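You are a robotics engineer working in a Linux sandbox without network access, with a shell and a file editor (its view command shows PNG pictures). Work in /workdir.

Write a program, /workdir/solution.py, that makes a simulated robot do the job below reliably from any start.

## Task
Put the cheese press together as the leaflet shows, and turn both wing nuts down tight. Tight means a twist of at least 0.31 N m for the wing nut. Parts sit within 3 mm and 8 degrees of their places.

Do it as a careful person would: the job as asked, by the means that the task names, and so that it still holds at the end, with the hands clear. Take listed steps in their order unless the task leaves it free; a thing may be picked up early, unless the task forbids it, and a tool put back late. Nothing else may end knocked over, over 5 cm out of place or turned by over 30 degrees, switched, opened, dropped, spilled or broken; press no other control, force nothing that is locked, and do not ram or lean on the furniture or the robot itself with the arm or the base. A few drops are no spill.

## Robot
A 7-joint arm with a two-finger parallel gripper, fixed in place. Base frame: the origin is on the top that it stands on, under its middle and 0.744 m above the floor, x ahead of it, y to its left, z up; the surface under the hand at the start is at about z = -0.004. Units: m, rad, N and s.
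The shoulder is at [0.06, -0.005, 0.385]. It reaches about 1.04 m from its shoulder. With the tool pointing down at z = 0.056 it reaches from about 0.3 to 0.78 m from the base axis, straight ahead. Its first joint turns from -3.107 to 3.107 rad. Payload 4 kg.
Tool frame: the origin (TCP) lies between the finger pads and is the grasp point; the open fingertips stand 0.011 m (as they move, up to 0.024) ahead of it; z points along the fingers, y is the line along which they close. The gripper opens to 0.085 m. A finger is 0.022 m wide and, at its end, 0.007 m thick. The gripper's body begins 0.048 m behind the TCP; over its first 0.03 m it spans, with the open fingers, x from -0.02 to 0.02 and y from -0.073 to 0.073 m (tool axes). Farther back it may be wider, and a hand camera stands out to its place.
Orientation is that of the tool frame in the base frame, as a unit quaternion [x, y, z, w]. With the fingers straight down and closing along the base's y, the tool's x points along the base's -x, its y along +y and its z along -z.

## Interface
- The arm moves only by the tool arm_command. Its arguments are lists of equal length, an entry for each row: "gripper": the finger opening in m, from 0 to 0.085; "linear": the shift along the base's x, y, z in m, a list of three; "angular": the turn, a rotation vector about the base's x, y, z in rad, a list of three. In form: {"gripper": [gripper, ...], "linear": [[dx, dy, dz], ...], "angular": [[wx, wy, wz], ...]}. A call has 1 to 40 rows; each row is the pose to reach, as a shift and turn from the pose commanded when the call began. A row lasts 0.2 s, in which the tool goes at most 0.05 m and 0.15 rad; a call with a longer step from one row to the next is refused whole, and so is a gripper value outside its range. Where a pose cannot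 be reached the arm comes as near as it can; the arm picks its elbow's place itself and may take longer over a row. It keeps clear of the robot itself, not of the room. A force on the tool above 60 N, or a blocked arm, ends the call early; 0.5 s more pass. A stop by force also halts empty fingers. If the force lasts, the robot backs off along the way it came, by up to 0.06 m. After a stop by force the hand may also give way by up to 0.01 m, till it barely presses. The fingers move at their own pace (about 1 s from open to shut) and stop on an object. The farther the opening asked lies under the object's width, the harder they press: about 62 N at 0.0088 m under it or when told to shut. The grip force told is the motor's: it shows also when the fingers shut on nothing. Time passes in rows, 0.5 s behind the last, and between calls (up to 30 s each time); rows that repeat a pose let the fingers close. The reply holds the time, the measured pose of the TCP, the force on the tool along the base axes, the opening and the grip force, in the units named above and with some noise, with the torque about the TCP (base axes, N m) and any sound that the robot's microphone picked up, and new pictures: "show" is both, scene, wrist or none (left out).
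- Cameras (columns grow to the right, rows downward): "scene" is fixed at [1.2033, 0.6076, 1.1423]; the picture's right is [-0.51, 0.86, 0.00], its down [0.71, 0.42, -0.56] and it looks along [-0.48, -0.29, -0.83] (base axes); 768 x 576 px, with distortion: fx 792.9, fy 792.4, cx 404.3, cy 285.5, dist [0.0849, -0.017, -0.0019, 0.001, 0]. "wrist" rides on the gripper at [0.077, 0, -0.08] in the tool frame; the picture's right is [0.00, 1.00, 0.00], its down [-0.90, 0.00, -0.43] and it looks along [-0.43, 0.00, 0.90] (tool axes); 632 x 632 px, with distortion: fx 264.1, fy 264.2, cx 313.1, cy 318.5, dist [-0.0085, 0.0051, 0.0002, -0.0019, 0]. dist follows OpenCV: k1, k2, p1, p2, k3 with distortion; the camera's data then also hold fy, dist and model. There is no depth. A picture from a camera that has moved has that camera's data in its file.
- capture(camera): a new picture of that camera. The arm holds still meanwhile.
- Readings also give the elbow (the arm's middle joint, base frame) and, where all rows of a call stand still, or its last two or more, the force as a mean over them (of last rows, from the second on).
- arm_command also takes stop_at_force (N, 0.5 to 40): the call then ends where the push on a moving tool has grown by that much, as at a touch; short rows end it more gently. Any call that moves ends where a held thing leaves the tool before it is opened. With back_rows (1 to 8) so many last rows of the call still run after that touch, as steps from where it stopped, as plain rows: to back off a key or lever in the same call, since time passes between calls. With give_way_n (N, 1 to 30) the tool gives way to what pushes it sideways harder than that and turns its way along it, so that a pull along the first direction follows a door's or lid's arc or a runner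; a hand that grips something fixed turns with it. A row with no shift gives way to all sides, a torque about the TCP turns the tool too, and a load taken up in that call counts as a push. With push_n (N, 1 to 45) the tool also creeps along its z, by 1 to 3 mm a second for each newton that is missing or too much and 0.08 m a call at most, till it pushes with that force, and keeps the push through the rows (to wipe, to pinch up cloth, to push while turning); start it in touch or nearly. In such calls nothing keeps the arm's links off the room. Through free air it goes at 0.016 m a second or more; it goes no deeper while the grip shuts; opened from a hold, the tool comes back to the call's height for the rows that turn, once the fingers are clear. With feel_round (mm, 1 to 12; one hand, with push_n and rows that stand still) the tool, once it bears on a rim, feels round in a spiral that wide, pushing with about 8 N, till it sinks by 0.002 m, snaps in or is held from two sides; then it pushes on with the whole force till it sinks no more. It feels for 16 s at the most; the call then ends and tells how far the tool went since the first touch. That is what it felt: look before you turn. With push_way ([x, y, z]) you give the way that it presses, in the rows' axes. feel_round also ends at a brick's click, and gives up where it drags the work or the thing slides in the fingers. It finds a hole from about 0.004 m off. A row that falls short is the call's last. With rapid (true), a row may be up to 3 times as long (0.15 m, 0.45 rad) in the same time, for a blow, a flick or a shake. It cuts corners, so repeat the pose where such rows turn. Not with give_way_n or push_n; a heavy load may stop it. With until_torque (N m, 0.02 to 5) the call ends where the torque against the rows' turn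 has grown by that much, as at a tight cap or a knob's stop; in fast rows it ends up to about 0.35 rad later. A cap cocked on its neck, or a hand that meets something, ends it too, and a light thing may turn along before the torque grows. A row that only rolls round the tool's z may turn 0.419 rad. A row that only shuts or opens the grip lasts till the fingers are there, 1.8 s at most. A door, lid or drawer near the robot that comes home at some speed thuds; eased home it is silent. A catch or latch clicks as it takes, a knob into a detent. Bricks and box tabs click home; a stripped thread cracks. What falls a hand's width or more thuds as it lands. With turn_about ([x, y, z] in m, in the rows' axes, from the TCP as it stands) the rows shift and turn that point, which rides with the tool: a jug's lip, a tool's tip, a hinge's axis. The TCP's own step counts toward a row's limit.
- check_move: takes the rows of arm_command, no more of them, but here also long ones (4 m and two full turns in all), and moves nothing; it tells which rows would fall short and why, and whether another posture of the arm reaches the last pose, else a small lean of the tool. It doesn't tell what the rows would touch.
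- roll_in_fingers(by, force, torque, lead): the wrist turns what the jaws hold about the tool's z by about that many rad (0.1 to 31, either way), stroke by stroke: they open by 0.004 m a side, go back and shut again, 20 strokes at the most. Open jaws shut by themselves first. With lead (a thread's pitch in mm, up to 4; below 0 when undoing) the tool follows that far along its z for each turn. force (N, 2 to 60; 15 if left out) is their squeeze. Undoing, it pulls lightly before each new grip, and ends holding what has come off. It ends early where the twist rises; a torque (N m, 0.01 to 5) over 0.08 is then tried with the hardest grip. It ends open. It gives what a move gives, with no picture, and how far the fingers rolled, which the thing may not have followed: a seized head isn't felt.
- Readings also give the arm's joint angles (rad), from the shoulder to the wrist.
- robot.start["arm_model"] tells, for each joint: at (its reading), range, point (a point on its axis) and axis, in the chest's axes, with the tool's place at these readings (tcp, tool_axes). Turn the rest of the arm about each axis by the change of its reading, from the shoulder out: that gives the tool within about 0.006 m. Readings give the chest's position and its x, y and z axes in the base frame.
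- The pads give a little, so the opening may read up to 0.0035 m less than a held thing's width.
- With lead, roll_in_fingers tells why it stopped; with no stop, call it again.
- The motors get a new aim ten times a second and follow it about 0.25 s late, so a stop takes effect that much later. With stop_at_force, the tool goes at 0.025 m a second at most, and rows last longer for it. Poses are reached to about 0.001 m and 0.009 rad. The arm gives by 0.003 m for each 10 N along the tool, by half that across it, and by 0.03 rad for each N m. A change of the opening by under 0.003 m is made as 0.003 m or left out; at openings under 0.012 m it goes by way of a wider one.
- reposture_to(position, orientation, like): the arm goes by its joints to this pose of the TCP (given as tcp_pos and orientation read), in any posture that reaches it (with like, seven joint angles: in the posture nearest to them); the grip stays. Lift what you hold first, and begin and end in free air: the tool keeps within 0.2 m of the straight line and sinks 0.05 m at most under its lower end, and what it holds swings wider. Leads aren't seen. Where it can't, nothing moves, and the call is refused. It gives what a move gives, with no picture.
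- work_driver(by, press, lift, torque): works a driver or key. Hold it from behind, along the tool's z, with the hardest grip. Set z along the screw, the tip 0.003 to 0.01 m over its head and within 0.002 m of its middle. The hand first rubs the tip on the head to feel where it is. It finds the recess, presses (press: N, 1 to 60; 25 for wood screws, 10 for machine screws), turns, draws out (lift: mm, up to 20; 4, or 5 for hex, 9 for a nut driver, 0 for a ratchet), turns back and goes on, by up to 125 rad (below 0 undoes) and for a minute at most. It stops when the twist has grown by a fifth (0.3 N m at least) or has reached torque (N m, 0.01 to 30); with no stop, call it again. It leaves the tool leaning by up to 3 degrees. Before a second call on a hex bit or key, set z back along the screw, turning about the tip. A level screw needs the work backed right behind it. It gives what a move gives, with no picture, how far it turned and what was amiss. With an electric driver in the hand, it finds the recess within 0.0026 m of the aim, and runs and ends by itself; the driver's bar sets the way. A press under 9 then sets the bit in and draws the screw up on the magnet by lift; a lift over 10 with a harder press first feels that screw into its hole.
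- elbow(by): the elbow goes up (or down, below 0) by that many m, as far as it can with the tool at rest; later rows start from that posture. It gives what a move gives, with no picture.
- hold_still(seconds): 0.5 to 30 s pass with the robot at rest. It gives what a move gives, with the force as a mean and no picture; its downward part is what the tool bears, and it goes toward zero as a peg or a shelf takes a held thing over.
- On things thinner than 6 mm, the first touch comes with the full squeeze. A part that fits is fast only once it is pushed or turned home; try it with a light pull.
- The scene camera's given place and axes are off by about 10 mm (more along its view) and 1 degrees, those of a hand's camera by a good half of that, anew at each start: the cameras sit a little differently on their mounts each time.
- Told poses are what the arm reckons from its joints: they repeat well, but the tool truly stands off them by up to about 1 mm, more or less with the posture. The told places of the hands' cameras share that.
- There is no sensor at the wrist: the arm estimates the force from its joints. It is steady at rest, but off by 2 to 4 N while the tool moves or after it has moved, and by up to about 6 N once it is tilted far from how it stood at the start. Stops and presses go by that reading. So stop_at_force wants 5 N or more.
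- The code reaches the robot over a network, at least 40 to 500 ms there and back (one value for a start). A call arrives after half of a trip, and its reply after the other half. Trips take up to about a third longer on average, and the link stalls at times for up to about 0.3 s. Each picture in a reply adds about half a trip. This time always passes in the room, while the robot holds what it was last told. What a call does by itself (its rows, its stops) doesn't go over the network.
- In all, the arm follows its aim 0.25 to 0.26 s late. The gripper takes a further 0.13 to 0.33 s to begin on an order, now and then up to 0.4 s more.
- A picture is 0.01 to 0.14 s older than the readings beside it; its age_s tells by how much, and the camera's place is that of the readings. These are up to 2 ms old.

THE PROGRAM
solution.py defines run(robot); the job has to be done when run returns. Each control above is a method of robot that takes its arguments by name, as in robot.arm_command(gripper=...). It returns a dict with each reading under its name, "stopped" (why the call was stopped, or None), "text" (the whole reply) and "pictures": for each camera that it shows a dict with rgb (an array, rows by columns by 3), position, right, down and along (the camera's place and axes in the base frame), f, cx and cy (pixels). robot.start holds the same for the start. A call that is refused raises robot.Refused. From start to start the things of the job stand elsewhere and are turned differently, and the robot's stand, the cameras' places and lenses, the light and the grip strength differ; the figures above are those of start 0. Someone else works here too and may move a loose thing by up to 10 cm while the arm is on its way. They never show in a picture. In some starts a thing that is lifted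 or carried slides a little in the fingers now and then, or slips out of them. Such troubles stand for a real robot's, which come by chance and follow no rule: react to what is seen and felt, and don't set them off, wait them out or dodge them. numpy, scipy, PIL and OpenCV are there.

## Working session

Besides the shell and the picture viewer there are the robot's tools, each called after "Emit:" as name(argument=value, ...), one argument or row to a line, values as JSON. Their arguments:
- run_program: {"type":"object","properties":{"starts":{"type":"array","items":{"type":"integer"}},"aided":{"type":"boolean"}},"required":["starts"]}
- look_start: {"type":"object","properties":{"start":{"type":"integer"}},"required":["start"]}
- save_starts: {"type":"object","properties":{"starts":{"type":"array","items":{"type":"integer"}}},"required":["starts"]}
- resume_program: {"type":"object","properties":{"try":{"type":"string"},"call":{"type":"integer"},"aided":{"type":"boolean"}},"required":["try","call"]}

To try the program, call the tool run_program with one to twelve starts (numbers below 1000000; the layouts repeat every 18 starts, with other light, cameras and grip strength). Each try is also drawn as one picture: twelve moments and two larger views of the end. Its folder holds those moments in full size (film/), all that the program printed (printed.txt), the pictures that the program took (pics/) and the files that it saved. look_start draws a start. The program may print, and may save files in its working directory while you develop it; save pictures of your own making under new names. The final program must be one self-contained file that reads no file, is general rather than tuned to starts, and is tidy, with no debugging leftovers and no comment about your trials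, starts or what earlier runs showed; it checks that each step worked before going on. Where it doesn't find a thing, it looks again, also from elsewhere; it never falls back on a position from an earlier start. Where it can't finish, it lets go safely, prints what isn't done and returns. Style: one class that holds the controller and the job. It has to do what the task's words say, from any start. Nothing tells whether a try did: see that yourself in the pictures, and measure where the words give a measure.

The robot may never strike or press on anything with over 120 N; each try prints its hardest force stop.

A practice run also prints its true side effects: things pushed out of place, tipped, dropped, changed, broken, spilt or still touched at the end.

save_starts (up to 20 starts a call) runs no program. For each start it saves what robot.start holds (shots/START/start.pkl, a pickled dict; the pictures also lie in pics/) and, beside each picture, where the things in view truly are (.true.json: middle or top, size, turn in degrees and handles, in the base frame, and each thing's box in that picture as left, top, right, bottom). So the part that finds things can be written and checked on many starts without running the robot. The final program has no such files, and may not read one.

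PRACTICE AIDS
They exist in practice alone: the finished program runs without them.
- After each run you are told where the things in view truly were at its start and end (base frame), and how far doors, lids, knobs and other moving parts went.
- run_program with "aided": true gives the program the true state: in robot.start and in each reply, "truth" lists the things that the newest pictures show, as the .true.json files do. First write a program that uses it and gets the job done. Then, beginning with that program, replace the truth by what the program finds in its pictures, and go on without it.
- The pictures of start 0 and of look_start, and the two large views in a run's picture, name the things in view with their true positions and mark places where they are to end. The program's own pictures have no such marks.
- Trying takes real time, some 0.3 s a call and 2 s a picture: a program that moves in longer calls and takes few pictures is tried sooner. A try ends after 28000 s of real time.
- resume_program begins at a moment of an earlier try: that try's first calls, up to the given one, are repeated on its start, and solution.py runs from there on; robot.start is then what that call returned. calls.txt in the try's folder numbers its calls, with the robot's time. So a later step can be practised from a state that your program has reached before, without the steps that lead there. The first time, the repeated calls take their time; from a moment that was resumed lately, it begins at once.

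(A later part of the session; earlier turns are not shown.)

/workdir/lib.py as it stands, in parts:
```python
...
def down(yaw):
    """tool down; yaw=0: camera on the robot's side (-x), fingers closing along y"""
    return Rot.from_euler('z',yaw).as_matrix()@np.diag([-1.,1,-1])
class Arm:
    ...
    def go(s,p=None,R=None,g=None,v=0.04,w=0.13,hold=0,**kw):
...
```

Emit:
run_program(
  starts=[0],
  aided=true,
)

```text
start 0: the program ran to its end; ended at 15 s after 8 calls; force stops 0; side effects: none; picture: runs/002_start0/film.png
truly, at the start (base frame, m): cheese press stand middle [0.442, 0.228, 0.096], turned -179.0 degrees; whey pan middle [0.642, 0.275, 0.006], turned 91.0 degrees; cheese mould middle [0.643, 0.135, 0.03], turned 1.0 degrees; follower disc middle [0.763, 0.156, 0.021], turned 91.0 degrees; pusher block middle [0.759, 0.311, 0.038], turned -40.0 degrees; pressure bar middle [0.88, 0.214, 0.005], turned 80.0 degrees; top bar middle [0.768, 0.028, 0.001], turned -11.0 degrees; coil spring middle [0.492, 0.088, 0.015], turned 147.0 degrees; thrust collar middle [0.603, 0.053, 0.0], turned 53.0 degrees; coil spring middle [0.783, 0.096, 0.015], turned -89.0 degrees; thrust collar middle [0.642, 0.275, 0.004], turned 91.0 degrees; wing nut middle [0.733, 0.096, 0.007], turned 1.0 degrees; wing nut middle [0.752, 0.217, 0.007], turned 179.0 degrees; cheese press leaflet middle [0.442, -0.078, 0.124], turned 180.0 degrees
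truly, at the end (base frame, m): cheese press stand middle [0.442, 0.228, 0.096], turned -179.0 degrees; whey pan middle [0.642, 0.275, 0.006], turned 91.0 degrees; cheese mould middle [0.643, 0.135, 0.03], turned 1.0 degrees; follower disc middle [0.763, 0.156, 0.021], turned 91.0 degrees; pusher block middle [0.759, 0.311, 0.038], turned -40.0 degrees; pressure bar middle [0.88, 0.214, 0.005], turned 80.0 degrees; top bar middle [0.768, 0.028, 0.001], turned -11.0 degrees; coil spring middle [0.492, 0.088, 0.015], turned 147.0 degrees; thrust collar middle [0.603, 0.053, 0.0], turned 53.0 degrees; coil spring middle [0.783, 0.096, 0.015], turned -89.0 degrees; thrust collar middle [0.642, 0.275, 0.004], turned 91.0 degrees; wing nut middle [0.733, 0.096, 0.007], turned 1.0 degrees; wing nut middle [0.752, 0.217, 0.007], turned 179.0 degrees; cheese press leaflet middle [0.442, -0.078, 0.124], turned 180.0 degrees
ts allow a turn about the tool's z of: [5.585, -2.269]
chest position: [0.0001, 0.0001, 0.3847]
chest axes: [[1.0, 0.0, 0.0], [0.0, 1.0, 0.0], [0.0, 0.0, 1.0]]
time: 8.0
tcp_pos: [0.4394, -0.0562, 0.2473]
orientation: [0.696, 0.697, -0.124, 0.123]
contact_force: [1.6, 0.3, -0.7]
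mean force: [1.46, 0.23, -0.8]
torque: [0.02, 0.42, -0.19]
width: 0.0852
grip_force: 0.0
joint angles: [0.07, 0.421, -0.079, 1.979, 0.51, 0.864, 1.072]
elbow: [0.231, 0.0069, 0.7691]
joints allow a turn about the tool's z of: [5.76, -2.618]
chest position: [0.0001, 0.0001, 0.3847]
chest axes: [[1.0, 0.0, 0.0], [0.0, 1.0, 0.0], [0.0, 0.0, 1.0]]
time: 9.6
tcp_pos: [0.34, -0.0561, 0.2469]
orientation: [0.696, 0.696, -0.124, 0.123]
contact_force: [3.1, -0.4, -0.6]
mean force: [2.24, -0.26, -0.66]
torque: [0.16, 0.51, -0.1]
width: 0.0852
grip_force: 0.0
joint angles: [0.101, 0.248, -0.087, 2.272, 0.541, 0.768, 0.965]
elbow: [0.163, 0.0051, 0.793]
joints allow a turn about the tool's z of: [6.283, -2.269]
chest position: [0.0001, 0.0001, 0.3847]
chest axes: [[1.0, 0.0, 0.0], [0.0, 1.0, 0.0], [0.0, 0.0, 1.0]]
time: 11.2
tcp_pos: [0.3395, 0.0052, 0.1643]
orientation: [0.696, 0.697, -0.124, 0.123]
contact_force: [1.1, -0.3, 0.3]
mean force: [1.11, 0.03, -0.27]
torque: [0.27, 0.2, -0.15]
width: 0.0852
grip_force: 0.0
joint angles: [0.358, 0.504, -0.023, 2.318, 0.67, 0.56, 0.579]
elbow: [0.2519, 0.0661, 0.7529]
joints allow a turn about the tool's z of: [5.76, -3.142]
chest position: [0.0001, 0.0001, 0.3847]
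chest axes: [[1.0, 0.0, 0.0], [0.0, 1.0, 0.0], [0.0, 0.0, 1.0]]
time: 12.8
tcp_pos: [0.4399, 0.0054, 0.1645]
orientation: [0.696, 0.696, -0.124, 0.123]
contact_force: [1.1, -0.8, -0.7]
mean force: [1.05, -0.45, -0.49]
torque: [0.15, 0.36, -0.16]
width: 0.0852
grip_force: 0.0
joint angles: [0.23, 0.616, -0.073, 2.012, 0.597, 0.714, 0.784]
elbow: [0.2981, 0.0501, 0.7279]
joints allow a turn about the tool's z of: [5.585, -2.793]
chest position: [0.0001, 0.0001, 0.3847]
chest axes: [[1.0, 0.0, 0.0], [0.0, 1.0, 0.0], [0.0, 0.0, 1.0]]
time: 14.4
tcp_pos: [0.54, 0.0055, 0.1645]
orientation: [0.696, 0.697, -0.124, 0.123]
contact_force: [-0.8, 0.9, -0.7]
mean force: [-0.17, 0.61, -0.51]
torque: [-0.1, 0.03, -0.07]
width: 0.0852
grip_force: 0.1
joint angles: [0.159, 0.757, -0.106, 1.672, 0.546, 0.885, 0.944]
elbow: [0.346, 0.04, 0.691]
joints allow a turn about the tool's z of: [5.411, -2.443]
chest position: [0.0001, 0.0001, 0.3847]
chest axes: [[1.0, 0.0, 0.0], [0.0, 1.0, 0.0], [0.0, 0.0, 1.0]]
```

```bash
cd /workdir; ls -R runs/002_start0 | head -50; head -c 3000 runs/002_start0/printed.txt; cat runs/002_start0/calls.txt | cut -c1-200
```

```text
runs/002_start0:
calls.txt
film
film.png
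pics
printed.txt
solution.py

runs/002_start0/film:
00_0s.png
01_0s.png
02_6s.png
03_6s.png
04_6s.png
05_6s.png
06_13s.png
07_13s.png
08_13s.png
09_13s.png
10_15s.png
11_15s.png

runs/002_start0/pics:
000_scene.json
000_scene.png
000_wrist.json
000_wrist.png
002_wrist.json
002_wrist.png
003_wrist.json
003_wrist.png
005_wrist.json
005_wrist.png
006_wrist.json
006_wrist.png
007_wrist.json
007_wrist.png
008_wrist.json
008_wrist.png
010_wrist.json
010_wrist.png
/workdir/runs/002_start0
[{'name': 'cheese press stand', 'centre': [0.442, 0.228, 0.096], 'size': [0.235, 0.141, 0.2], 'yaw': -179.0, 'tilt': 0, 'foot_top_z': [-0.004, 0.196]}, {'name': 'whey pan', 'centre': [0.642, 0.275, 0.006], 'size': [0.12, 0.12, 0.019], 'yaw': 91.0, 'tilt': 0, 'foot_top_z': [-0.004, 0.015]}, {'name': 'cheese mould', 'centre': [0.643, 0.135, 0.03], 'size': [0.094, 0.094, 0.068], 'yaw': 1.0, 'tilt': 0, 'foot_top_z': [-0.004, 0.064]}, {'name': 'follower disc', 'centre': [0.763, 0.156, 0.021], 'size': [0.087, 0.087, 0.05], 'yaw': 91.0, 'tilt': 0, 'foot_top_z': [-0.004, 0.046]}, {'name': 'pusher block', 'centre': [0.759, 0.311, 0.038], 'size': [0.043, 0.043, 0.084], 'yaw': -40.0, 'tilt': 0, 'foot_top_z': [-0.004, 0.08]}, {'name': 'pressure bar', 'centre': [0.88, 0.214, 0.005], 'size': [0.217, 0.032, 0.017], 'yaw': 80.0, 'tilt': 0, 'foot_top_z': [-0.004, 0.013]}, {'name': 'top bar', 'centre': [0.768, 0.028, 0.001], 'size': [0.209, 0.024, 0.009], 'yaw': -11.0, 'tilt': 0, 'foot_top_z': [-0.004, 0.006]}, {'name': 'coil spring', 'centre': [0.492, 0.088, 0.015], 'size': [0.018, 0.017, 0.038], 'yaw': 147.0, 'tilt': 0, 'foot_top_z': [-0.004, 0.034]}, {'name': 'thrust collar', 'centre': [0.603, 0.053, 0.0], 'size': [0.023, 0.021, 0.008], 'yaw': 53.0, 'tilt': 0, 'foot_top_z': [-0.004, 0.005]}, {'name': 'coil spring',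 'centre': [0.783, 0.096, 0.015], 'size': [0.018, 0.017, 0.038], 'yaw': -89.0, 'tilt': 0, 'foot_top_z': [-0.004, 0.034]}, {'name': 'thrust collar', 'centre': [0.642, 0.275, 0.004], 'size': [0.023, 0.021, 0.008], 'yaw': 91.0, 'tilt': 0, 'foot_top_z': [0.0, 0.008]}, {'name': 'wing nut', 'centre': [0.733, 0.096, 0.007], 'size': [0.044, 0.019, 0.023], 'yaw': 1.0, 'tilt': 0, 'foot_top_z': [-0.004, 0.019]}, {'name': 'wing nut', 'centre': [0.752, 0.217, 0.007], 'size': [0.044, 0.019, 0.023], 'yaw': 179.0, 'tilt': 0, 'foot_top_z': [-0.004, 0.019]}, {'name': 'cheese press leaflet', 'centre': [0.442, -0.078, 0.124], 'size': [0.406, 0.186, 0.257], 'yaw': 180.0, 'tilt': 0, 'foot_top_z': [-0.004, 0.253]}]
time: 4.5
tcp_pos: [0.4421, 0.0474, 0.284]
orientation: [0.696, 0.696, -0.124, 0.123]
contact_force: [1.1, 2.2, -0.2]
mean force: [1.29, 2.04, -0.09]
torque: [-0.33, 0.26, 0.01]
width: 0.0852
grip_force: 0.0
joint angles: [0.279, 0.414, -0.138, 1.833, 0.428, 1.086, 0.925]
elbow: [0.224, 0.0409, 0.7699]
joints allow a turn about the tool's z of: [5.585, -2.967]
chest position: [0.0001, 0.0001, 0.3847]
chest axes: [[1.0, 0.0, 0.0], [0.0, 1.0, 0.0], [0.0, 0.0, 1.0]]
time: 6.4
tcp_pos: [0.5402, -0.0567, 0.2477]
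orientation: [0.696, 0.696, -0.124, 0.123]
contact_force: [0.0, 1.6, 0.1]
mean force: [0.4, 1.14, -0.08]
torque: [-0.15, 0.01, 0.12]
width: 0.0852
grip_force: 0.0
joint angles: [0.049, 0.6, -0.08, 1.639, 0.473, 1.002, 1.178]
elbow: [0.2971, 0.006, 0.732]
joints allow a turn about the tool's z of: [5.585, -2.269]
chest position: [0.0001, 0.0001, 0.3847]
chest axes: [[1.0, 0.0, 0.0], [0.0, 1.0, 0.0], [0.0, 0.0, 1.0]]
time: 8.0
tcp_pos: [1 1.0 s arm_command
2 4.5 s arm_command
3 6.4 s arm_command
4 8.0 s arm_command
5 9.6 s arm_command
6 11.2 s arm_command
7 12.8 s arm_command
8 14.4 s arm_command
```

View /workdir/runs/002_start0/pics/002_wrist.png

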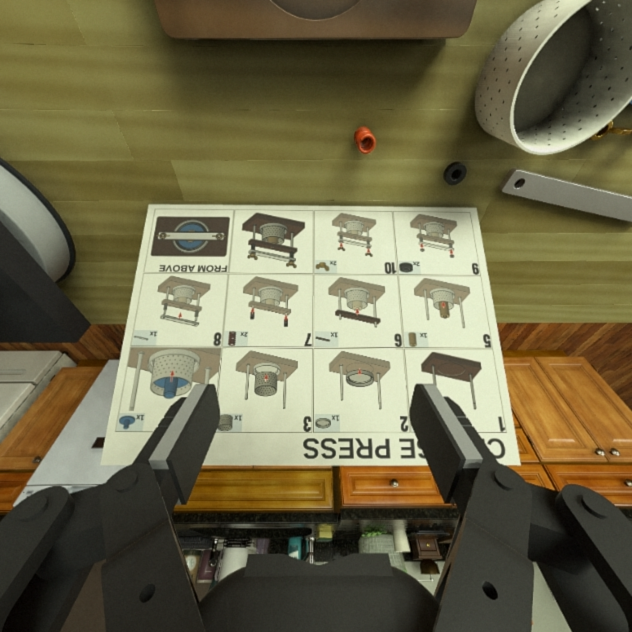

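```bash
cd /workdir; python3 -c "
import cv2,numpy as np
p='runs/002_start0/pics/%03d_wrist.png'
g=[cv2.imread(p%i)[60:460] for i in (3,6,10,7)]
cv2.imwrite('v/a.png',cv2.resize(np.vstack([np.hstack(g[:2]),np.hstack(g[2:])]),None,fx=1.5,fy=1.5,interpolation=cv2.INTER_CUBIC))"
```

```text
(no output)
```

View /workdir/v/a.png

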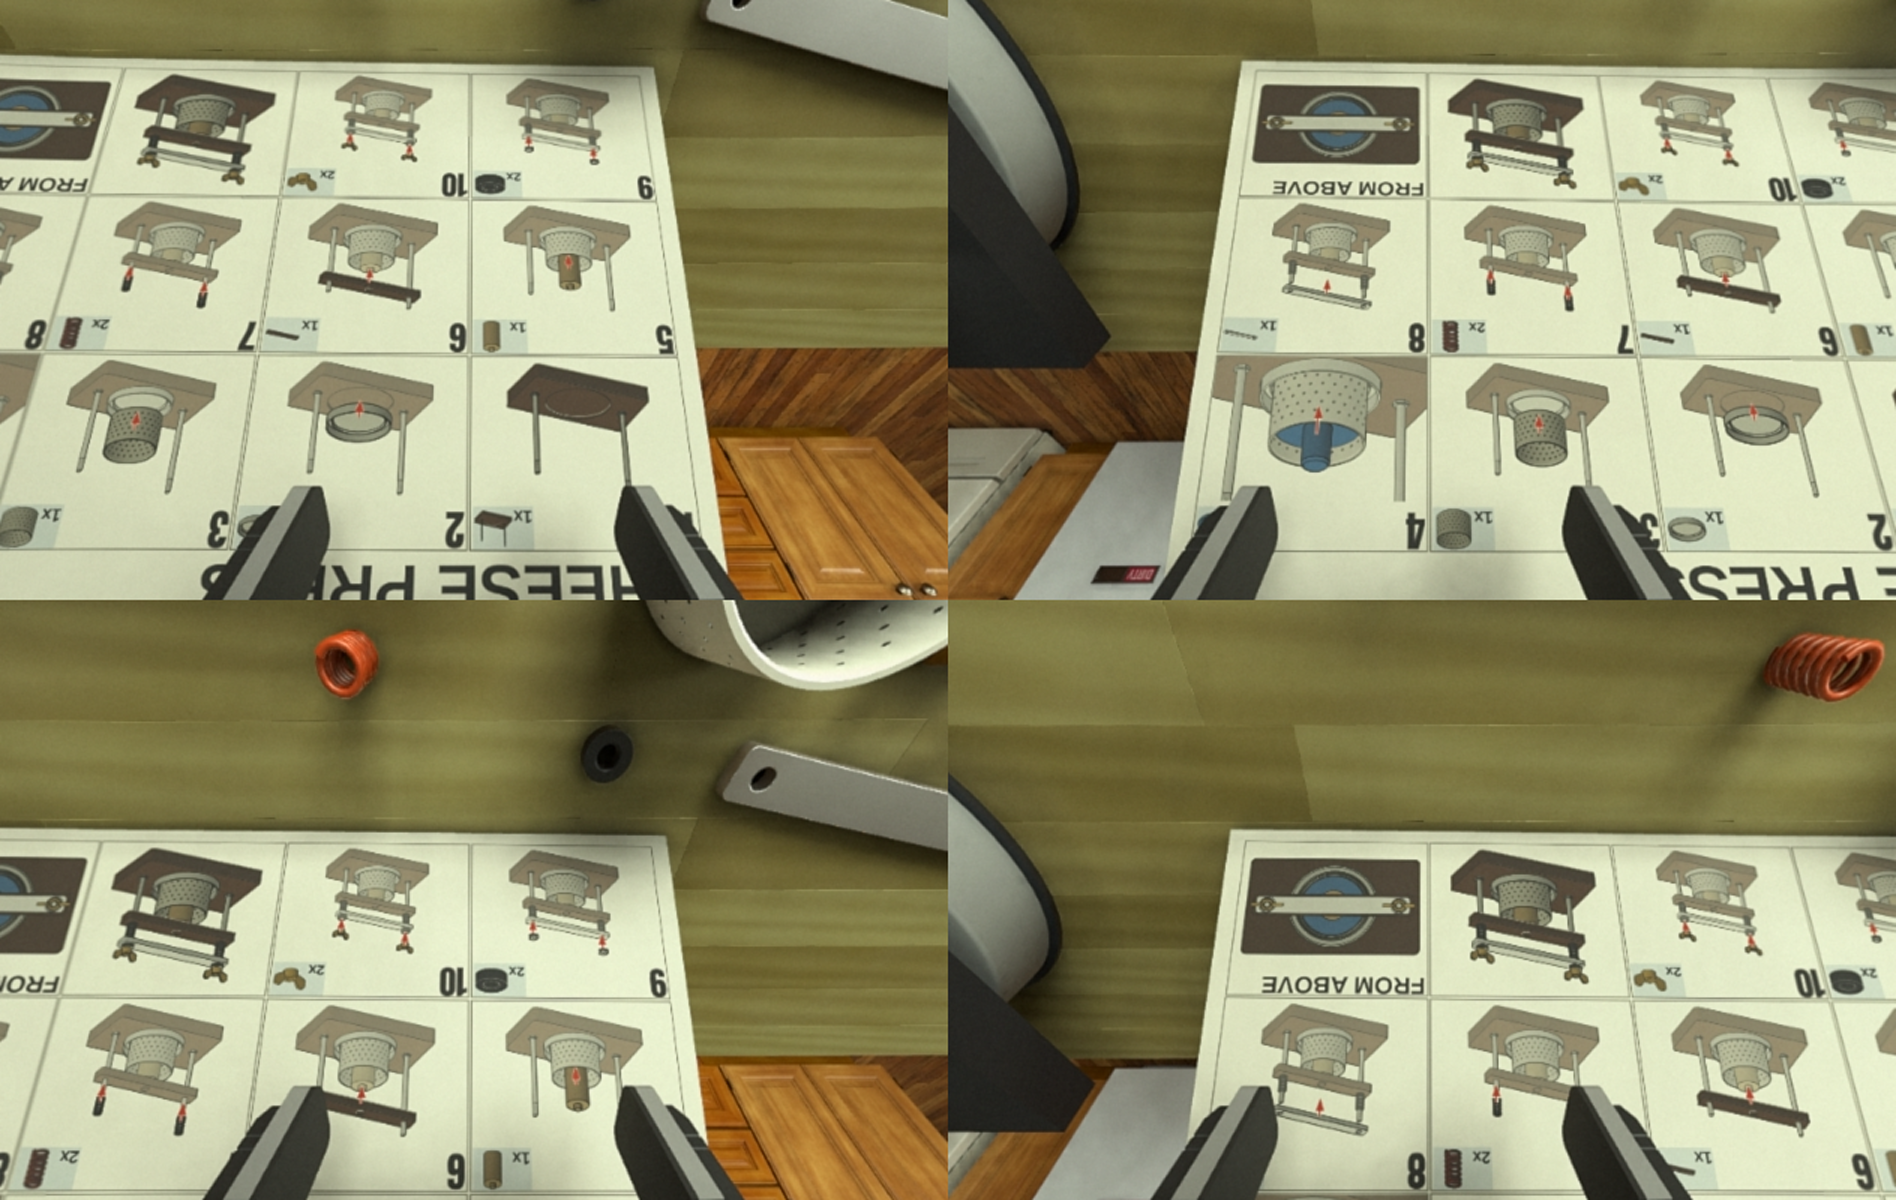

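```bash
cd /workdir; cat >> lib.py <<'EOF'
class Rec:
    """wraps robot; keeps every reply that has pictures"""
    def __init__(s,robot):
        s._r=robot; s.start=robot.start; s.Refused=robot.Refused; s.log=[]
    def __getattr__(s,n):
        f=getattr(s._r,n)
        def g(**k):
            r=f(**k)
            if isinstance(r,dict) and r.get('pictures'): s.log.append(r)
            return r
        return g
    def dump(s):
        pickle.dump([s.start]+s.log,open('log.pkl','wb'))
EOF
cat > solution.py <<'EOF'
import sys,os; sys.path.insert(0,'/workdir')
from lib import *
def run(robot):
    robot=Rec(robot)
    a=Arm(robot)
    a.go([0.5,0.2,0.30])
    # calibration views over the parts
    for p,yaw,pit in [([0.62,0.2,0.26],0,0),([0.68,0.1,0.22],1.2,0),([0.70,0.25,0.22],-1.2,0),([0.70,0.2,0.16],0,-0.35),([0.70,0.2,0.18],0,0.3),([0.68,0.2,0.2],2.4,0),([0.68,0.2,0.2],0.0,0)]:
        a.go(p,down(yaw)@Rot.from_euler('y',pit).as_matrix(),show='wrist',hold=3)
    def over(x,y,z,yaw,back=0.0,g=None):
        R=down(yaw); c=np.array([x,y,z])-R@np.array([0.077-back,0,0])
        return a.go(c,R,show='wrist',hold=3,g=g)
    over(0.642,0.275,0.10,0,0.05)
    over(0.643,0.135,0.12,0,0.04)
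    over(0.75,0.217,0.075,0,0.077)
    over(0.759,0.311,0.12,0,0.077)
    a.go([0.75,0.15,0.12])
    over(0.733,0.096,0.065,0,0.04)
    a.go([0.80,0.2,0.12],down(0.25)@Rot.from_euler('y',-0.3).as_matrix())
    a.go([0.88,0.214,0.05],down(0.25)@Rot.from_euler('y',-0.45).as_matrix(),show='wrist',hold=3)
    a.go([0.72,0.2,0.26],down(0))
    a.go([0.50,0.228,0.24],down(0),show='wrist',hold=3)
    a.go([0.442,0.20,0.24],down(-np.pi/2),show='wrist',hold=3)
    a.go([0.442,0.23,0.12],down(-np.pi/2),g=0.02,show='wrist',hold=3)
    a.go([0.442,0.23,0.26],down(-np.pi/2),g=0.0,show='wrist',hold=3)
    a.go([0.532,0.23,0.225],down(-np.pi/2),g=0.04,show='wrist',hold=3)
    a.go([0.532,0.23,0.225],down(-np.pi/2),g=0.085,show='both',hold=6)
    a.go([0.352,0.23,0.225],down(-np.pi/2),g=0.06,show='both',hold=3)
    robot.dump()
EOF
```

```text
(no output)
```

Emit:
run_program(
  starts=[0],
  aided=true,
)

```text
start 0: the program ran to its end; ended at 58 s after 24 calls; force stops 0; side effects: none; picture: runs/003_start0/film.png
truly, at the start (base frame, m): cheese press stand middle [0.442, 0.228, 0.096], turned -179.0 degrees; whey pan middle [0.642, 0.275, 0.006], turned 91.0 degrees; cheese mould middle [0.643, 0.135, 0.03], turned 1.0 degrees; follower disc middle [0.763, 0.156, 0.021], turned 91.0 degrees; pusher block middle [0.759, 0.311, 0.038], turned -40.0 degrees; pressure bar middle [0.88, 0.214, 0.005], turned 80.0 degrees; top bar middle [0.768, 0.028, 0.001], turned -11.0 degrees; coil spring middle [0.492, 0.088, 0.015], turned 147.0 degrees; thrust collar middle [0.603, 0.053, 0.0], turned 53.0 degrees; coil spring middle [0.783, 0.096, 0.015], turned -89.0 degrees; thrust collar middle [0.642, 0.275, 0.004], turned 91.0 degrees; wing nut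 middle [0.733, 0.096, 0.007], turned 1.0 degrees; wing nut middle [0.752, 0.217, 0.007], turned 179.0 degrees; cheese press leaflet middle [0.442, -0.078, 0.124], turned 180.0 degrees
truly, at the end (base frame, m): cheese press stand middle [0.442, 0.228, 0.096], turned -179.0 degrees; whey pan middle [0.642, 0.275, 0.006], turned 91.0 degrees; cheese mould middle [0.643, 0.135, 0.03], turned 1.0 degrees; follower disc middle [0.763, 0.156, 0.021], turned 91.0 degrees; pusher block middle [0.759, 0.311, 0.038], turned -40.0 degrees; pressure bar middle [0.88, 0.214, 0.005], turned 80.0 degrees; top bar middle [0.768, 0.028, 0.001], turned -11.0 degrees; coil spring middle [0.492, 0.088, 0.015], turned 147.0 degrees; thrust collar middle [0.603, 0.053, 0.0], turned 53.0 degrees; coil spring middle [0.783, 0.096, 0.015], turned -89.0 degrees; thrust collar middle [0.642, 0.275, 0.004], turned 91.0 degrees; wing nut middle [0.733, 0.096, 0.007], turned 1.0 degrees; wing nut middle [0.752, 0.217, 0.007], turned 179.0 degrees; cheese press leaflet middle [0.442, -0.078, 0.124], turned 180.0 degrees
```

```bash
cd /workdir; cat > mont.py <<'EOF'
import sys,pickle,cv2,numpy as np
def mont(ims,cols,path,scale=1):
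    ims=list(ims)
    h=max(i.shape[0] for i in ims); w=max(i.shape[1] for i in ims)
    ims=[np.pad(i,((0,h-i.shape[0]),(0,w-i.shape[1]),(0,0))) for i in ims]
    while len(ims)%cols: ims.append(ims[0]*0)
    m=np.vstack([np.hstack(ims[i:i+cols]) for i in range(0,len(ims),cols)])
    if scale!=1: m=cv2.resize(m,None,fx=scale,fy=scale,interpolation=cv2.INTER_CUBIC if scale>1 else cv2.INTER_AREA)
    cv2.imwrite(path,m)
if __name__=='__main__':
    L=pickle.load(open(sys.argv[1]+'/log.pkl','rb'))
    idx=[int(i) for i in sys.argv[2].split(',')]
    ims=[]
    for i in idx:
        im=L[i]['pictures']['wrist']['rgb'][:,:,::-1].copy(); cv2.putText(im,str(i),(5,25),0,0.9,(0,255,255),2); ims.append(im)
    mont(ims,int(sys.argv[3]),'v/a.png',float(sys.argv[4]) if len(sys.argv)>4 else 1)
    print(len(L))
EOF
python3 mont.py runs/003_start0 1,2,8,9,10,11 3
```

```text
21
```

View /workdir/v/a.png

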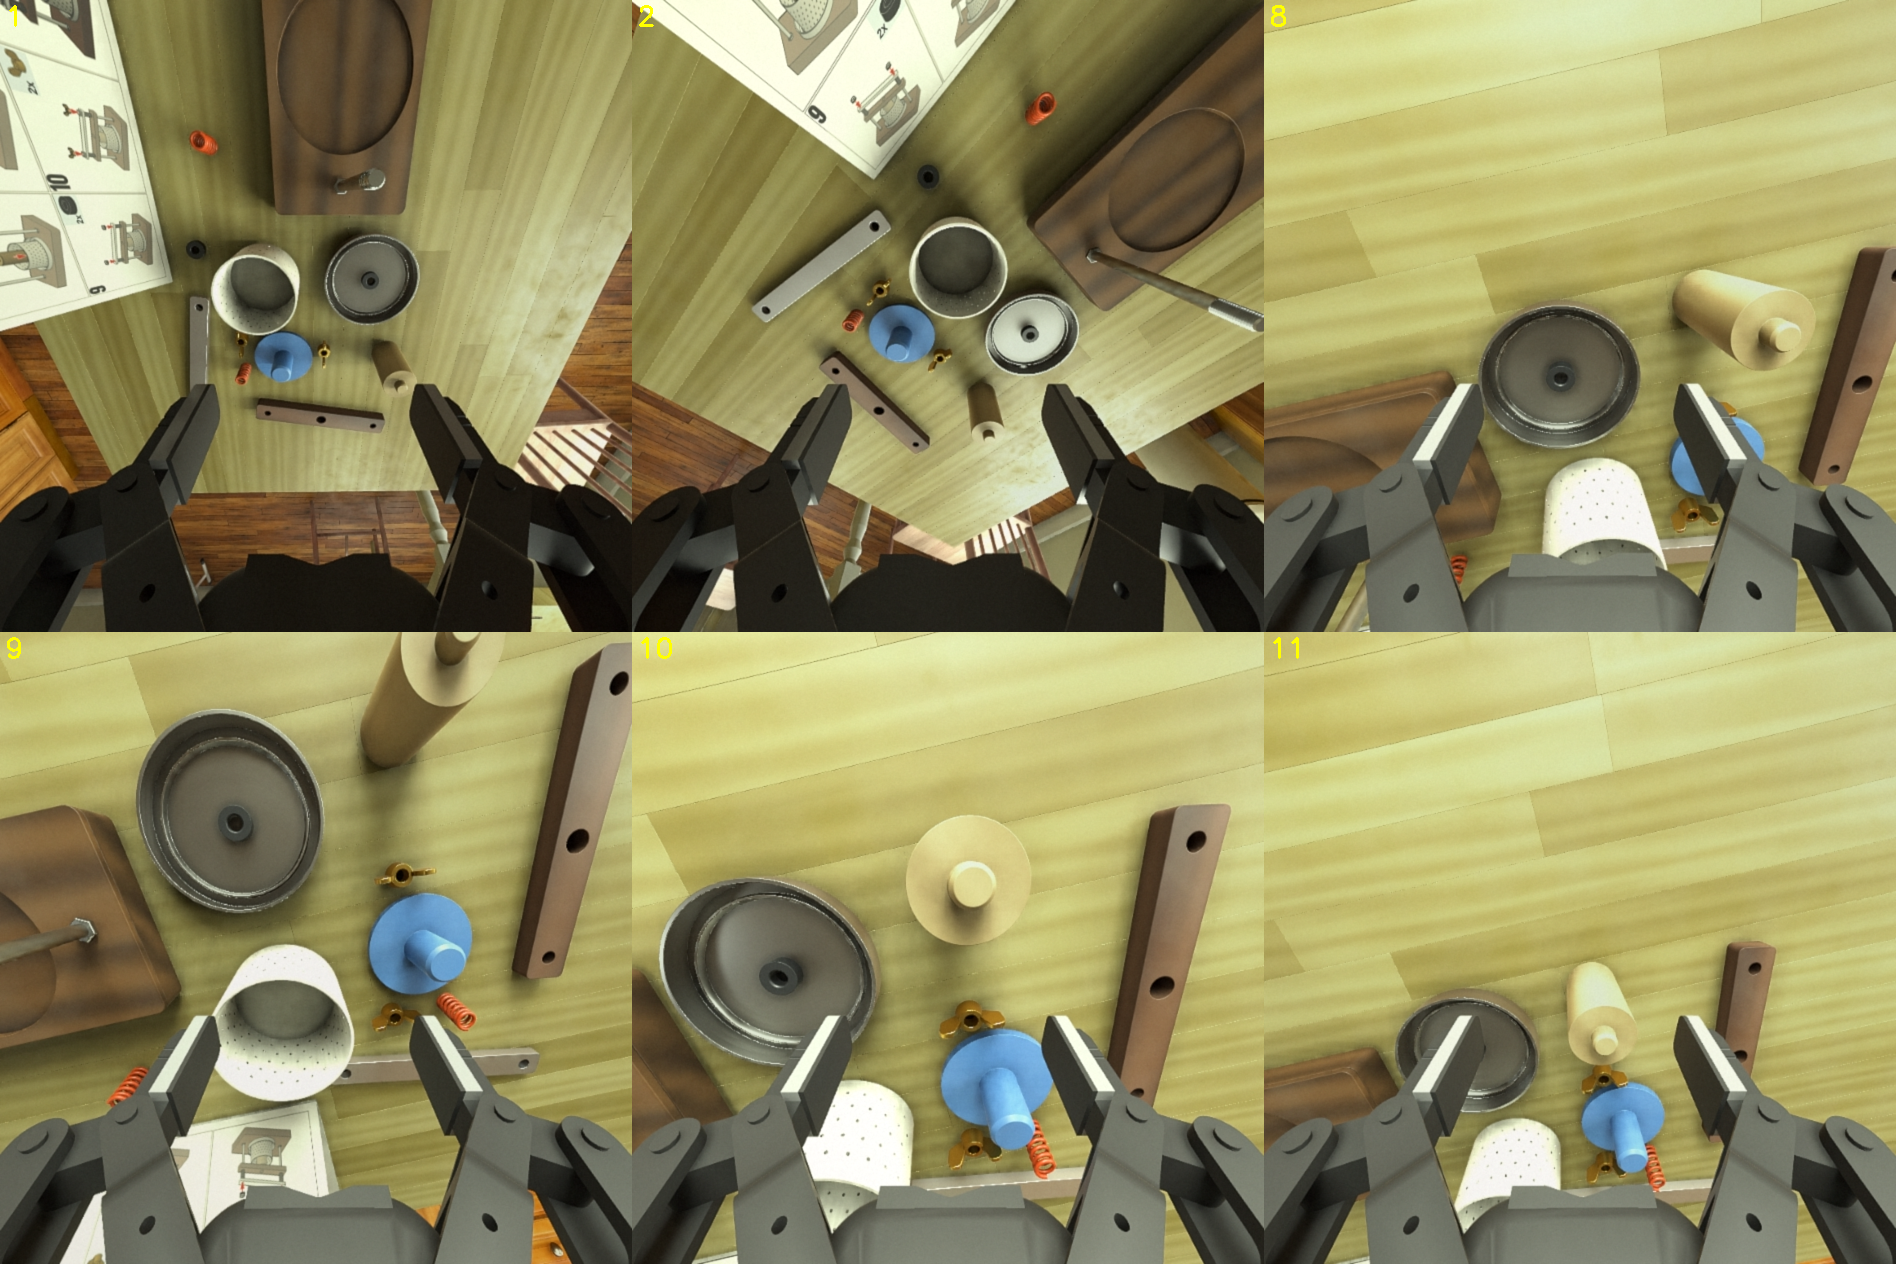

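```bash
cd /workdir; python3 -c "
import pickle
L=pickle.load(open('runs/003_start0/log.pkl','rb'))
for i in (4,5,6,7,8,13): print(i,L[i]['text'],'\n',L[i]['stopped'],[k for k in L[i].keys()])
"; python3 mont.py runs/003_start0 12,13,15,16,17,18 3
```

```text
4 time: 14.2
tcp_pos: [0.6786, 0.2337, 0.1734]
orientation: [0.203, 0.964, 0.036, 0.17]
contact_force: [0.4, 1.7, 0.5]
mean force: [0.44, 1.56, 0.42]
torque: [-0.36, 0.2, -0.04]
width: 0.0852
grip_force: 0.1
joint angles: [-0.126, 1.4, -1.518, 1.361, 1.723, 1.442, 1.473]
elbow: [0.4689, -0.0629, 0.4629]
joints allow a turn about the tool's z of: [4.712, -1.571]
chest position: [0.0001, 0.0001, 0.3847]
chest axes: [[1.0, 0.0, 0.0], [0.0, 1.0, 0.0], [0.0, 0.0, 1.0]] 
 None ['stopped', 'text', 'time', 'tcp_pos', 'orientation', 'contact_force', 'mean force', 'torque', 'width', 'grip_force', 'joint angles', 'elbow', "joints allow a turn about the tool's z of", 'chest position', 'chest axes', 'truth', 'pictures']
5 time: 16.4
tcp_pos: [0.6779, 0.233, 0.1914]
orientation: [0.205, 0.972, -0.023, -0.111]
contact_force: [1.2, 0.2, -1.0]
torque: [-0.07, 0.43, 0.05]
width: 0.0852
grip_force: 0.1
joint angles: [0.302, 1.438, -1.531, 0.093, 1.426, 1.908, 2.313]
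elbow: [0.461, 0.1131, 0.447]
out of reach, approached as far as the arm can: row 6 (row 6: joint 4 at its end (1 is at the shoulder); short by 0.002 m and 0.07 rad)
joints allow a turn about the tool's z of: [5.236, -0.698]
chest position: [0.0001, 0.0001, 0.3847]
chest axes: [[1.0, 0.0, 0.0], [0.0, 1.0, 0.0], [0.0, 0.0, 1.0]] 
 None ['stopped', 'text', 'time', 'tcp_pos', 'orientation', 'contact_force', 'torque', 'width', 'grip_force', 'joint angles', 'elbow', 'out of reach, approached as far as the arm can', "joints allow a turn about the tool's z of", 'chest position', 'chest axes', 'truth', 'pictures']
6 time: 19.1
tcp_pos: [0.6689, 0.2333, 0.2002]
orientation: [-0.306, 0.949, 0.0, -0.072]
contact_force: [0.3, 1.3, 0.0]
torque: [-0.14, 0.22, -0.03]
width: 0.0852
grip_force: 0.1
joint angles: [0.155, 1.463, -1.792, 0.538, 1.649, 1.909, 3.06]
elbow: [0.475, 0.052, 0.4361]
out of reach, approached as far as the arm can: row 9 (row 9: joint 7 at its end (1 is at the shoulder); short by 0.001 m and 0.105 rad)
joints allow a turn about the tool's z of: [6.109, 0.0]
chest position: [0.0001, 0.0001, 0.3847]
chest axes: [[1.0, 0.0, 0.0], [0.0, 1.0, 0.0], [0.0, 0.0, 1.0]] 
 None ['stopped', 'text', 'time', 'tcp_pos', 'orientation', 'contact_force', 'torque', 'width', 'grip_force', 'joint angles', 'elbow', 'out of reach, approached as far as the arm can', "joints allow a turn about the tool's z of", 'chest position', 'chest axes', 'truth', 'pictures']
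7 time: 24.1
tcp_pos: [0.669, 0.2337, 0.1999]
orientation: [0.774, 0.629, 0.067, -0.023]
contact_force: [-0.4, 0.3, 0.5]
mean force: [-0.28, 0.25, 0.42]
torque: [0.05, 0.09, 0.07]
width: 0.0852
grip_force: 0.0
joint angles: [-0.093, 1.515, -1.857, 1.07, 1.655, 1.707, 0.391]
elbow: [0.4771, -0.0519, 0.414]
joints allow a turn about the tool's z of: [3.491, -2.618]
chest position: [0.0001, 0.0001, 0.3847]
chest axes: [[1.0, 0.0, 0.0], [0.0, 1.0, 0.0], [0.0, 0.0, 1.0]] 
 None ['stopped', 'text', 'time', 'tcp_pos', 'orientation', 'contact_force', 'mean force', 'torque', 'width', 'grip_force', 'joint angles', 'elbow', "joints allow a turn about the tool's z of", 'chest position', 'chest axes', 'truth', 'pictures']
8 time: 26.1
tcp_pos: [0.6577, 0.3083, 0.0997]
orientation: [0.774, 0.629, 0.067, -0.024]
contact_force: [1.0, 0.9, 0.2]
mean force: [0.89, 0.89, 0.08]
torque: [-0.17, 0.13, 0.02]
width: 0.0852
grip_force: 0.0
joint angles: [0.033, 1.653, -1.782, 1.042, 1.756, 1.566, 0.311]
elbow: [0.4799, 0.0008, 0.356]
joints allow a turn about the tool's z of: [3.316, -2.618]
chest position: [0.0001, 0.0001, 0.3847]
chest axes: [[1.0, 0.0, 0.0], [0.0, 1.0, 0.0], [0.0, 0.0, 1.0]] 
 None ['stopped', 'text', 'time', 'tcp_pos', 'orientation', 'contact_force', 'mean force', 'torque', 'width', 'grip_force', 'joint angles', 'elbow', "joints allow a turn about the tool's z of", 'chest position', 'chest axes', 'truth', 'pictures']
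13 time: 38.7
tcp_pos: [0.869, 0.2467, 0.0493]
orientation: [0.656, 0.707, 0.251, 0.085]
contact_force: [-0.3, 0.3, 1.2]
mean force: [0.51, 0.56, 1.03]
torque: [-0.33, 0.31, -0.07]
width: 0.0852
grip_force: 0.2
joint angles: [0.003, 1.756, -1.798, 0.646, 1.943, 1.026, 0.995]
elbow: [0.475, -0.0119, 0.314]
joints allow a turn about the tool's z of: [4.189, -2.094]
chest position: [0.0001, 0.0001, 0.3847]
chest axes: [[1.0, 0.0, 0.0], [0.0, 1.0, 0.0], [0.0, 0.0, 1.0]] 
 None ['stopped', 'text', 'time', 'tcp_pos', 'orientation', 'contact_force', 'mean force', 'torque', 'width', 'grip_force', 'joint angles', 'elbow', "joints allow a turn about the tool's z of", 'chest position', 'chest axes', 'truth', 'pictures']
21
```

View /workdir/v/a.png

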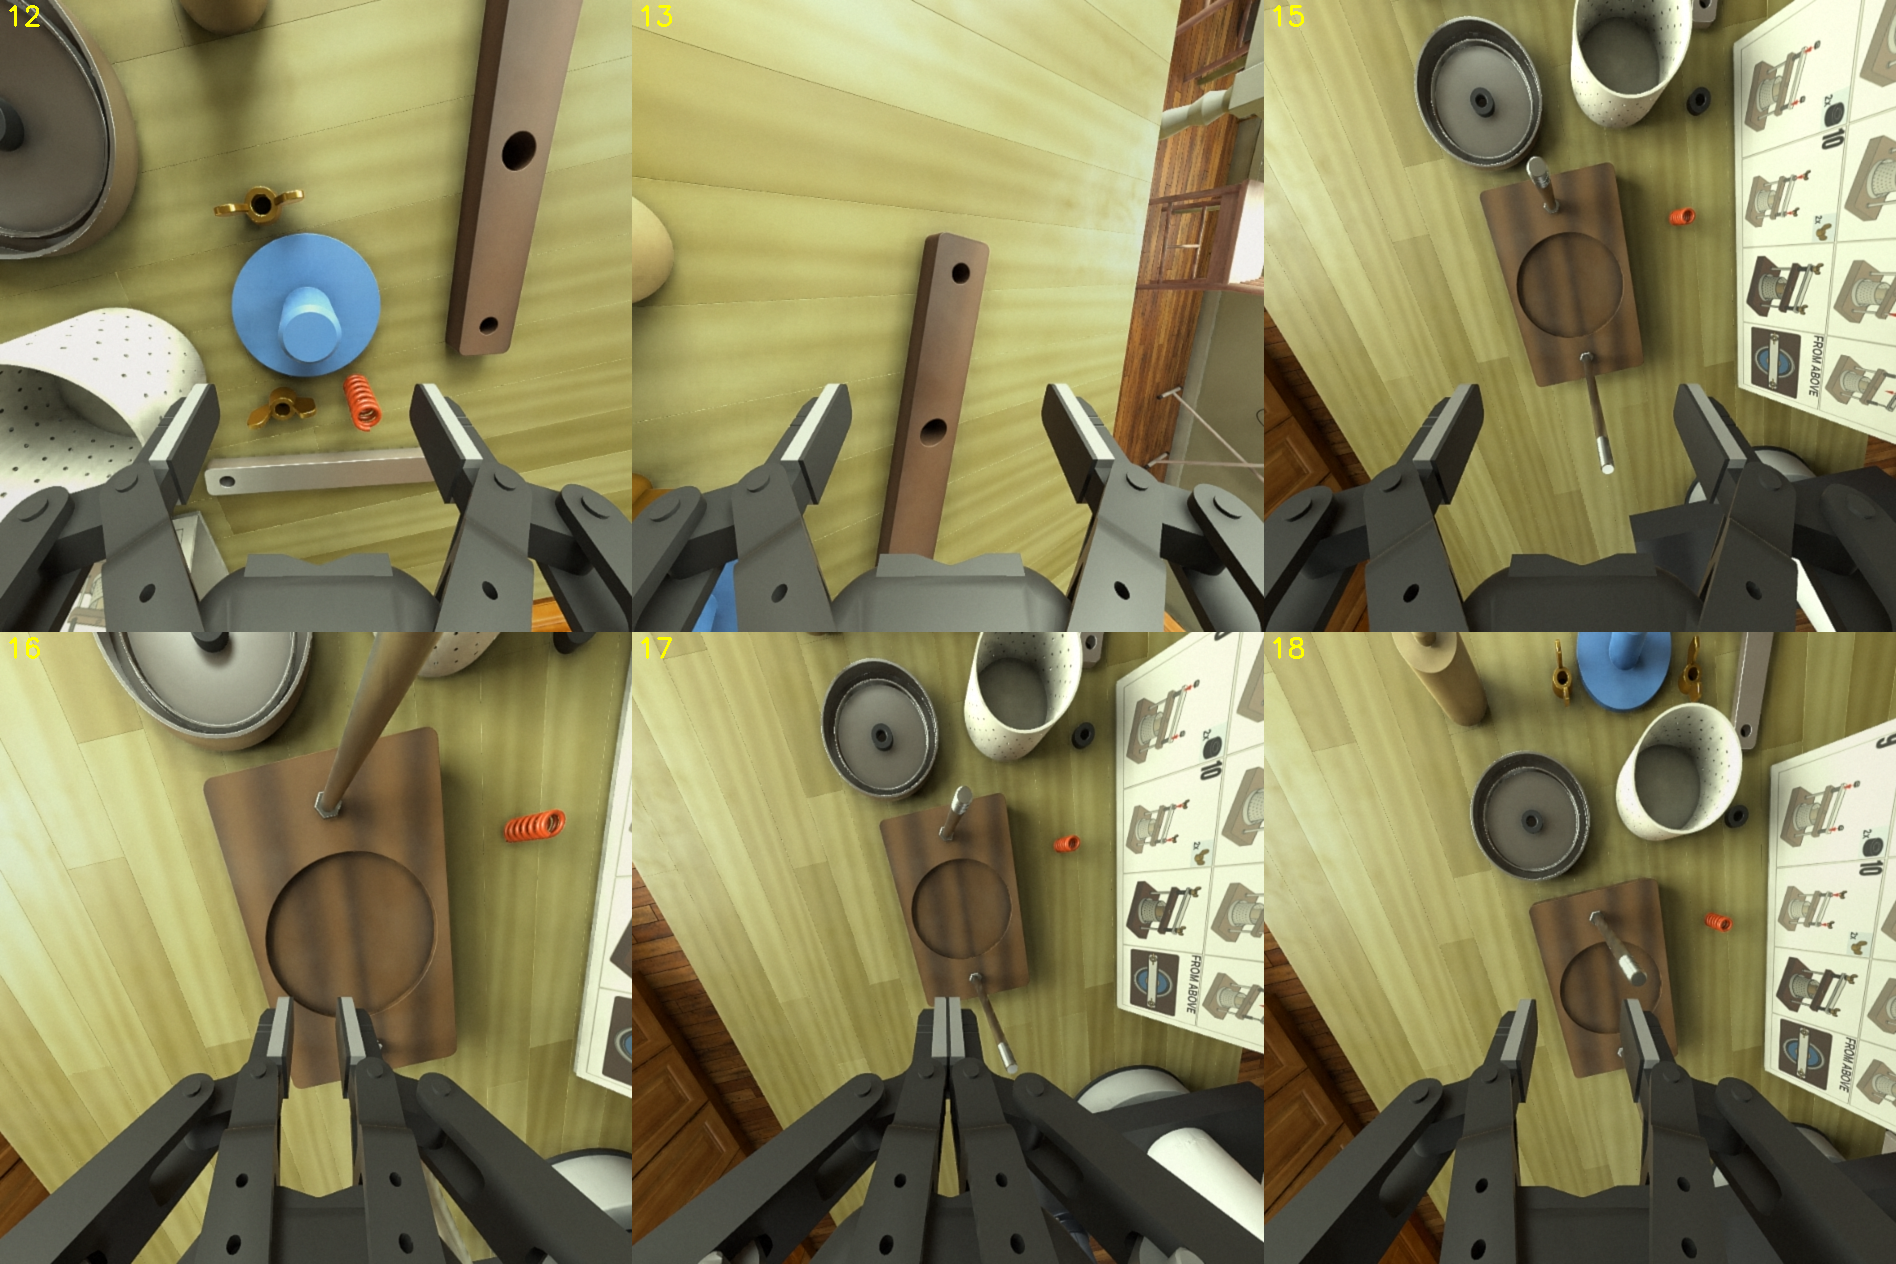

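```bash
cd /workdir; cat > kin.py <<'EOF'
import numpy as np
from scipy.spatial.transform import Rotation as Rot
class Kin:
    def __init__(s,start):
        m=start['arm_model']; s.q0=np.array(m['at']); s.lim=np.array(m['range'])
        A=np.array(start['chest axes']).T; c=np.array(start['chest position'])
        s.pt=np.array(m['point'])@A.T+c; s.ax=np.array(m['axis'])@A.T; s.ax/=np.linalg.norm(s.ax,axis=1)[:,None]
        s.tcp=A@np.array(m['tcp'])+c; s.R0=Rot.from_matrix(A@np.array(m['tool_axes']).T).as_matrix()
    def fk(s,q):
        R=np.eye(3); t=np.zeros(3); P=[];W=[]
        for p,a,d in zip(s.pt,s.ax,q-s.q0):
            P.append(R@p+t); W.append(R@a)
            E=Rot.from_rotvec(a*d).as_matrix(); t=t+R@(p-E@p); R=R@E
        return R@s.tcp+t,R@s.R0,np.array(P),np.array(W)
    def ik(s,p,R,q):
        q=np.array(q,float)
        for i in range(100):
            t,Q,P,W=s.fk(q)
            e=np.r_[p-t,0.3*Rot.from_matrix(R@Q.T).as_rotvec(),-0.3*q[2]]
            if np.abs(e).max()<1e-5: break
            J=np.vstack([np.cross(W,t-P).T,0.3*W.T,0.3*np.eye(7)[2]])
            dq=np.linalg.solve(J.T@J+1e-4*np.eye(7),J.T@e); q+=dq*min(1,0.3/np.abs(dq).max())
        return q,np.abs(e).max()
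EOF
python3 -c "
import pickle,numpy as np
from kin import *
from lib import down
np.set_printoptions(precision=4,suppress=True)
L=pickle.load(open('runs/003_start0/log.pkl','rb'))
K=Kin(L[0])
for r in L[1:]:
    t,R,P,W=K.fk(np.array(r['joint angles']))
    Rm=Rot.from_quat(r['orientation']).as_matrix(); w=r['pictures']['wrist']
    Rc=np.array([w['right'],w['down'],w['along']]).T
    print(t-r['tcp_pos'],Rot.from_matrix(R@Rm.T).as_rotvec(), Rm.T@(w['position']-r['tcp_pos']),Rot.from_matrix(Rm.T@Rc).as_euler('zyx',True),r['width'])
for p in ([0.5,0,0.1],[0.4,0.4,0.1],[0.78,0,0.01]):
    print(K.ik(np.array(p),down(0),K.q0))
for s in (1,2,7,9):
    d=pickle.load(open(f'shots/{s}/start.pkl','rb')); w=d['pictures']['wrist']; Rm=Rot.from_quat(d['orientation']).as_matrix();Rc=np.array([w['right'],w['down'],w['along']]).T
    print(d['joint angles'],Rm.T@(w['position']-d['tcp_pos']),Rot.from_matrix(Rm.T@Rc).as_euler('zyx',True),w['f'],w['cx'],w['cy'],w['dist'],w['rgb'].shape)
"
```

```text
[-0.0004  0.0007  0.0001] [-0.0007  0.0008  0.001 ] [ 0.0758 -0.0005 -0.0812] [ 89.9685 -25.5049  -0.1576] 0.0852
[0.0002 0.0004 0.0003] [ 0.0002 -0.0012  0.0014] [ 0.0759 -0.0004 -0.0809] [ 89.9023 -25.5832  -0.1388] 0.0852
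[-0.0002  0.0002 -0.0003] [-0.0011  0.0012  0.0013] [ 0.0758 -0.0006 -0.0806] [ 89.8857 -25.3617  -0.0185] 0.0852
[-0.0002 -0.0001 -0.0006] [-0.0006  0.0011 -0.0003] [ 0.0761 -0.0003 -0.0809] [ 90.086 -25.405  -0.11 ] 0.0852
[-0.0001  0.0008  0.0004] [0.0008 0.     0.0045] [ 0.0757 -0.0004 -0.0809] [ 89.7896 -25.4374  -0.2454] 0.0852
[0.0001 0.0001 0.    ] [ 0.0014 -0.0002  0.0011] [ 0.076  -0.0008 -0.0807] [ 89.9617 -25.6411  -0.176 ] 0.0852
[ 0.0003 -0.0006  0.0002] [-0.0002  0.0002  0.    ] [ 0.0758 -0.0004 -0.0807] [ 89.9568 -25.3138   0.0601] 0.0852
[ 0.0001 -0.      0.0003] [ 0.0005 -0.0028 -0.0004] [ 0.0757 -0.0009 -0.0807] [ 90.0039 -25.3035  -0.1181] 0.0852
[ 0.0001  0.0005 -0.0001] [ 0.0009  0.0006 -0.0017] [ 0.0757 -0.0005 -0.0808] [ 89.9991 -25.3231   0.0206] 0.0852
[ 0.0003 -0.0004 -0.0004] [-0.0001  0.0003  0.0017] [ 0.0759 -0.0005 -0.0807] [ 89.8238 -25.3344  -0.0374] 0.0852
[ 0.0001  0.0008 -0.    ] [ 0.0009 -0.0004 -0.0007] [ 0.0759 -0.0003 -0.0809] [ 90.0046 -25.325    0.0399] 0.0852
[0.0003 0.0002 0.0002] [-0.0014 -0.0004  0.0031] [ 0.0757 -0.0004 -0.0809] [ 89.8513 -25.3245  -0.0136] 0.0852
[-0.0001  0.0009 -0.0003] [-0.0014 -0.001   0.0019] [ 0.0758 -0.0006 -0.0808] [ 90.0048 -25.349   -0.011 ] 0.0852
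[-0.      0.0002  0.0002] [ 0.0009 -0.0001 -0.0002] [ 0.0759 -0.0005 -0.0811] [ 89.9365 -25.289   -0.0428] 0.0852
[ 0.0002  0.0003 -0.0002] [-0.     -0.0001 -0.0006] [ 0.0759 -0.0006 -0.081 ] [ 90.0355 -25.4475   0.1896] 0.0852
[-0.     -0.0006 -0.0004] [-0.0029  0.0003 -0.002 ] [ 0.0759 -0.0004 -0.0808] [ 90.0516 -25.4635   0.0991] 0.0204
[-0.0005  0.0003 -0.0005] [-0.0015  0.0011 -0.0007] [ 0.0758 -0.0007 -0.0809] [ 90.0413 -25.4653   0.0792] 0.0
[ 0.0001  0.0003 -0.    ] [-0.0007 -0.0013 -0.0008] [ 0.0759 -0.0006 -0.0808] [ 90.0618 -25.4845   0.2098] 0.04
[ 0.0001  0.0003 -0.0001] [-0.0007 -0.0013 -0.0008] [ 0.0758 -0.0005 -0.0808] [ 90.0558 -25.4693   0.2109] 0.0852
[ 0.0001  0.0002 -0.0001] [-0.0019 -0.0011 -0.0007] [ 0.0758 -0.0006 -0.081 ] [ 90.0582 -25.4608   0.0987] 0.0605
(array([-0.0034,  0.7686, -0.    ,  1.885 , -0.0001,  0.4879,  3.145 ]), np.float64(8.253288805899848e-08))
(array([ 0.8637,  0.8821,  0.    ,  1.5701, -0.0001,  0.6893,  2.2779]), np.float64(4.0114444828206864e-06))
(array([-0.0021,  1.5028,  0.    ,  0.371 ,  0.    ,  1.2677,  3.1436]), np.float64(7.583421752341247e-06))
[0.293, 0.651, 0.787, 1.621, -0.508, 1.087, -2.508] [ 0.076  -0.0007 -0.0812] [ 90.021  -25.5754   0.1324] 264.1 313.1 318.5 [-0.0085  0.0051  0.0002 -0.0019  0.    ] (632, 632, 3)
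[0.129, 0.555, 0.735, 1.492, -0.384, 1.239, -2.484] [ 0.0756 -0.0007 -0.0809] [ 90.0281 -25.3955  -0.1008] 264.1 313.1 318.5 [-0.0085  0.0051  0.0002 -0.0019  0.    ] (632, 632, 3)
[0.297, 0.529, -0.421, 1.431, 0.218, 1.23, 2.403] [ 0.0761 -0.0006 -0.0807] [ 90.0113 -25.5136  -0.0695] 264.1 313.1 318.5 [-0.0085  0.0051  0.0002 -0.0019  0.    ] (632, 632, 3)
[1.037, 0.496, -0.099, 1.482, 0.052, 1.168, 1.997] [ 0.0759 -0.0004 -0.0808] [ 89.9097 -25.5323   0.0009] 264.1 313.1 318.5 [-0.0085  0.0051  0.0002 -0.0019  0.    ] (632, 632, 3)
```

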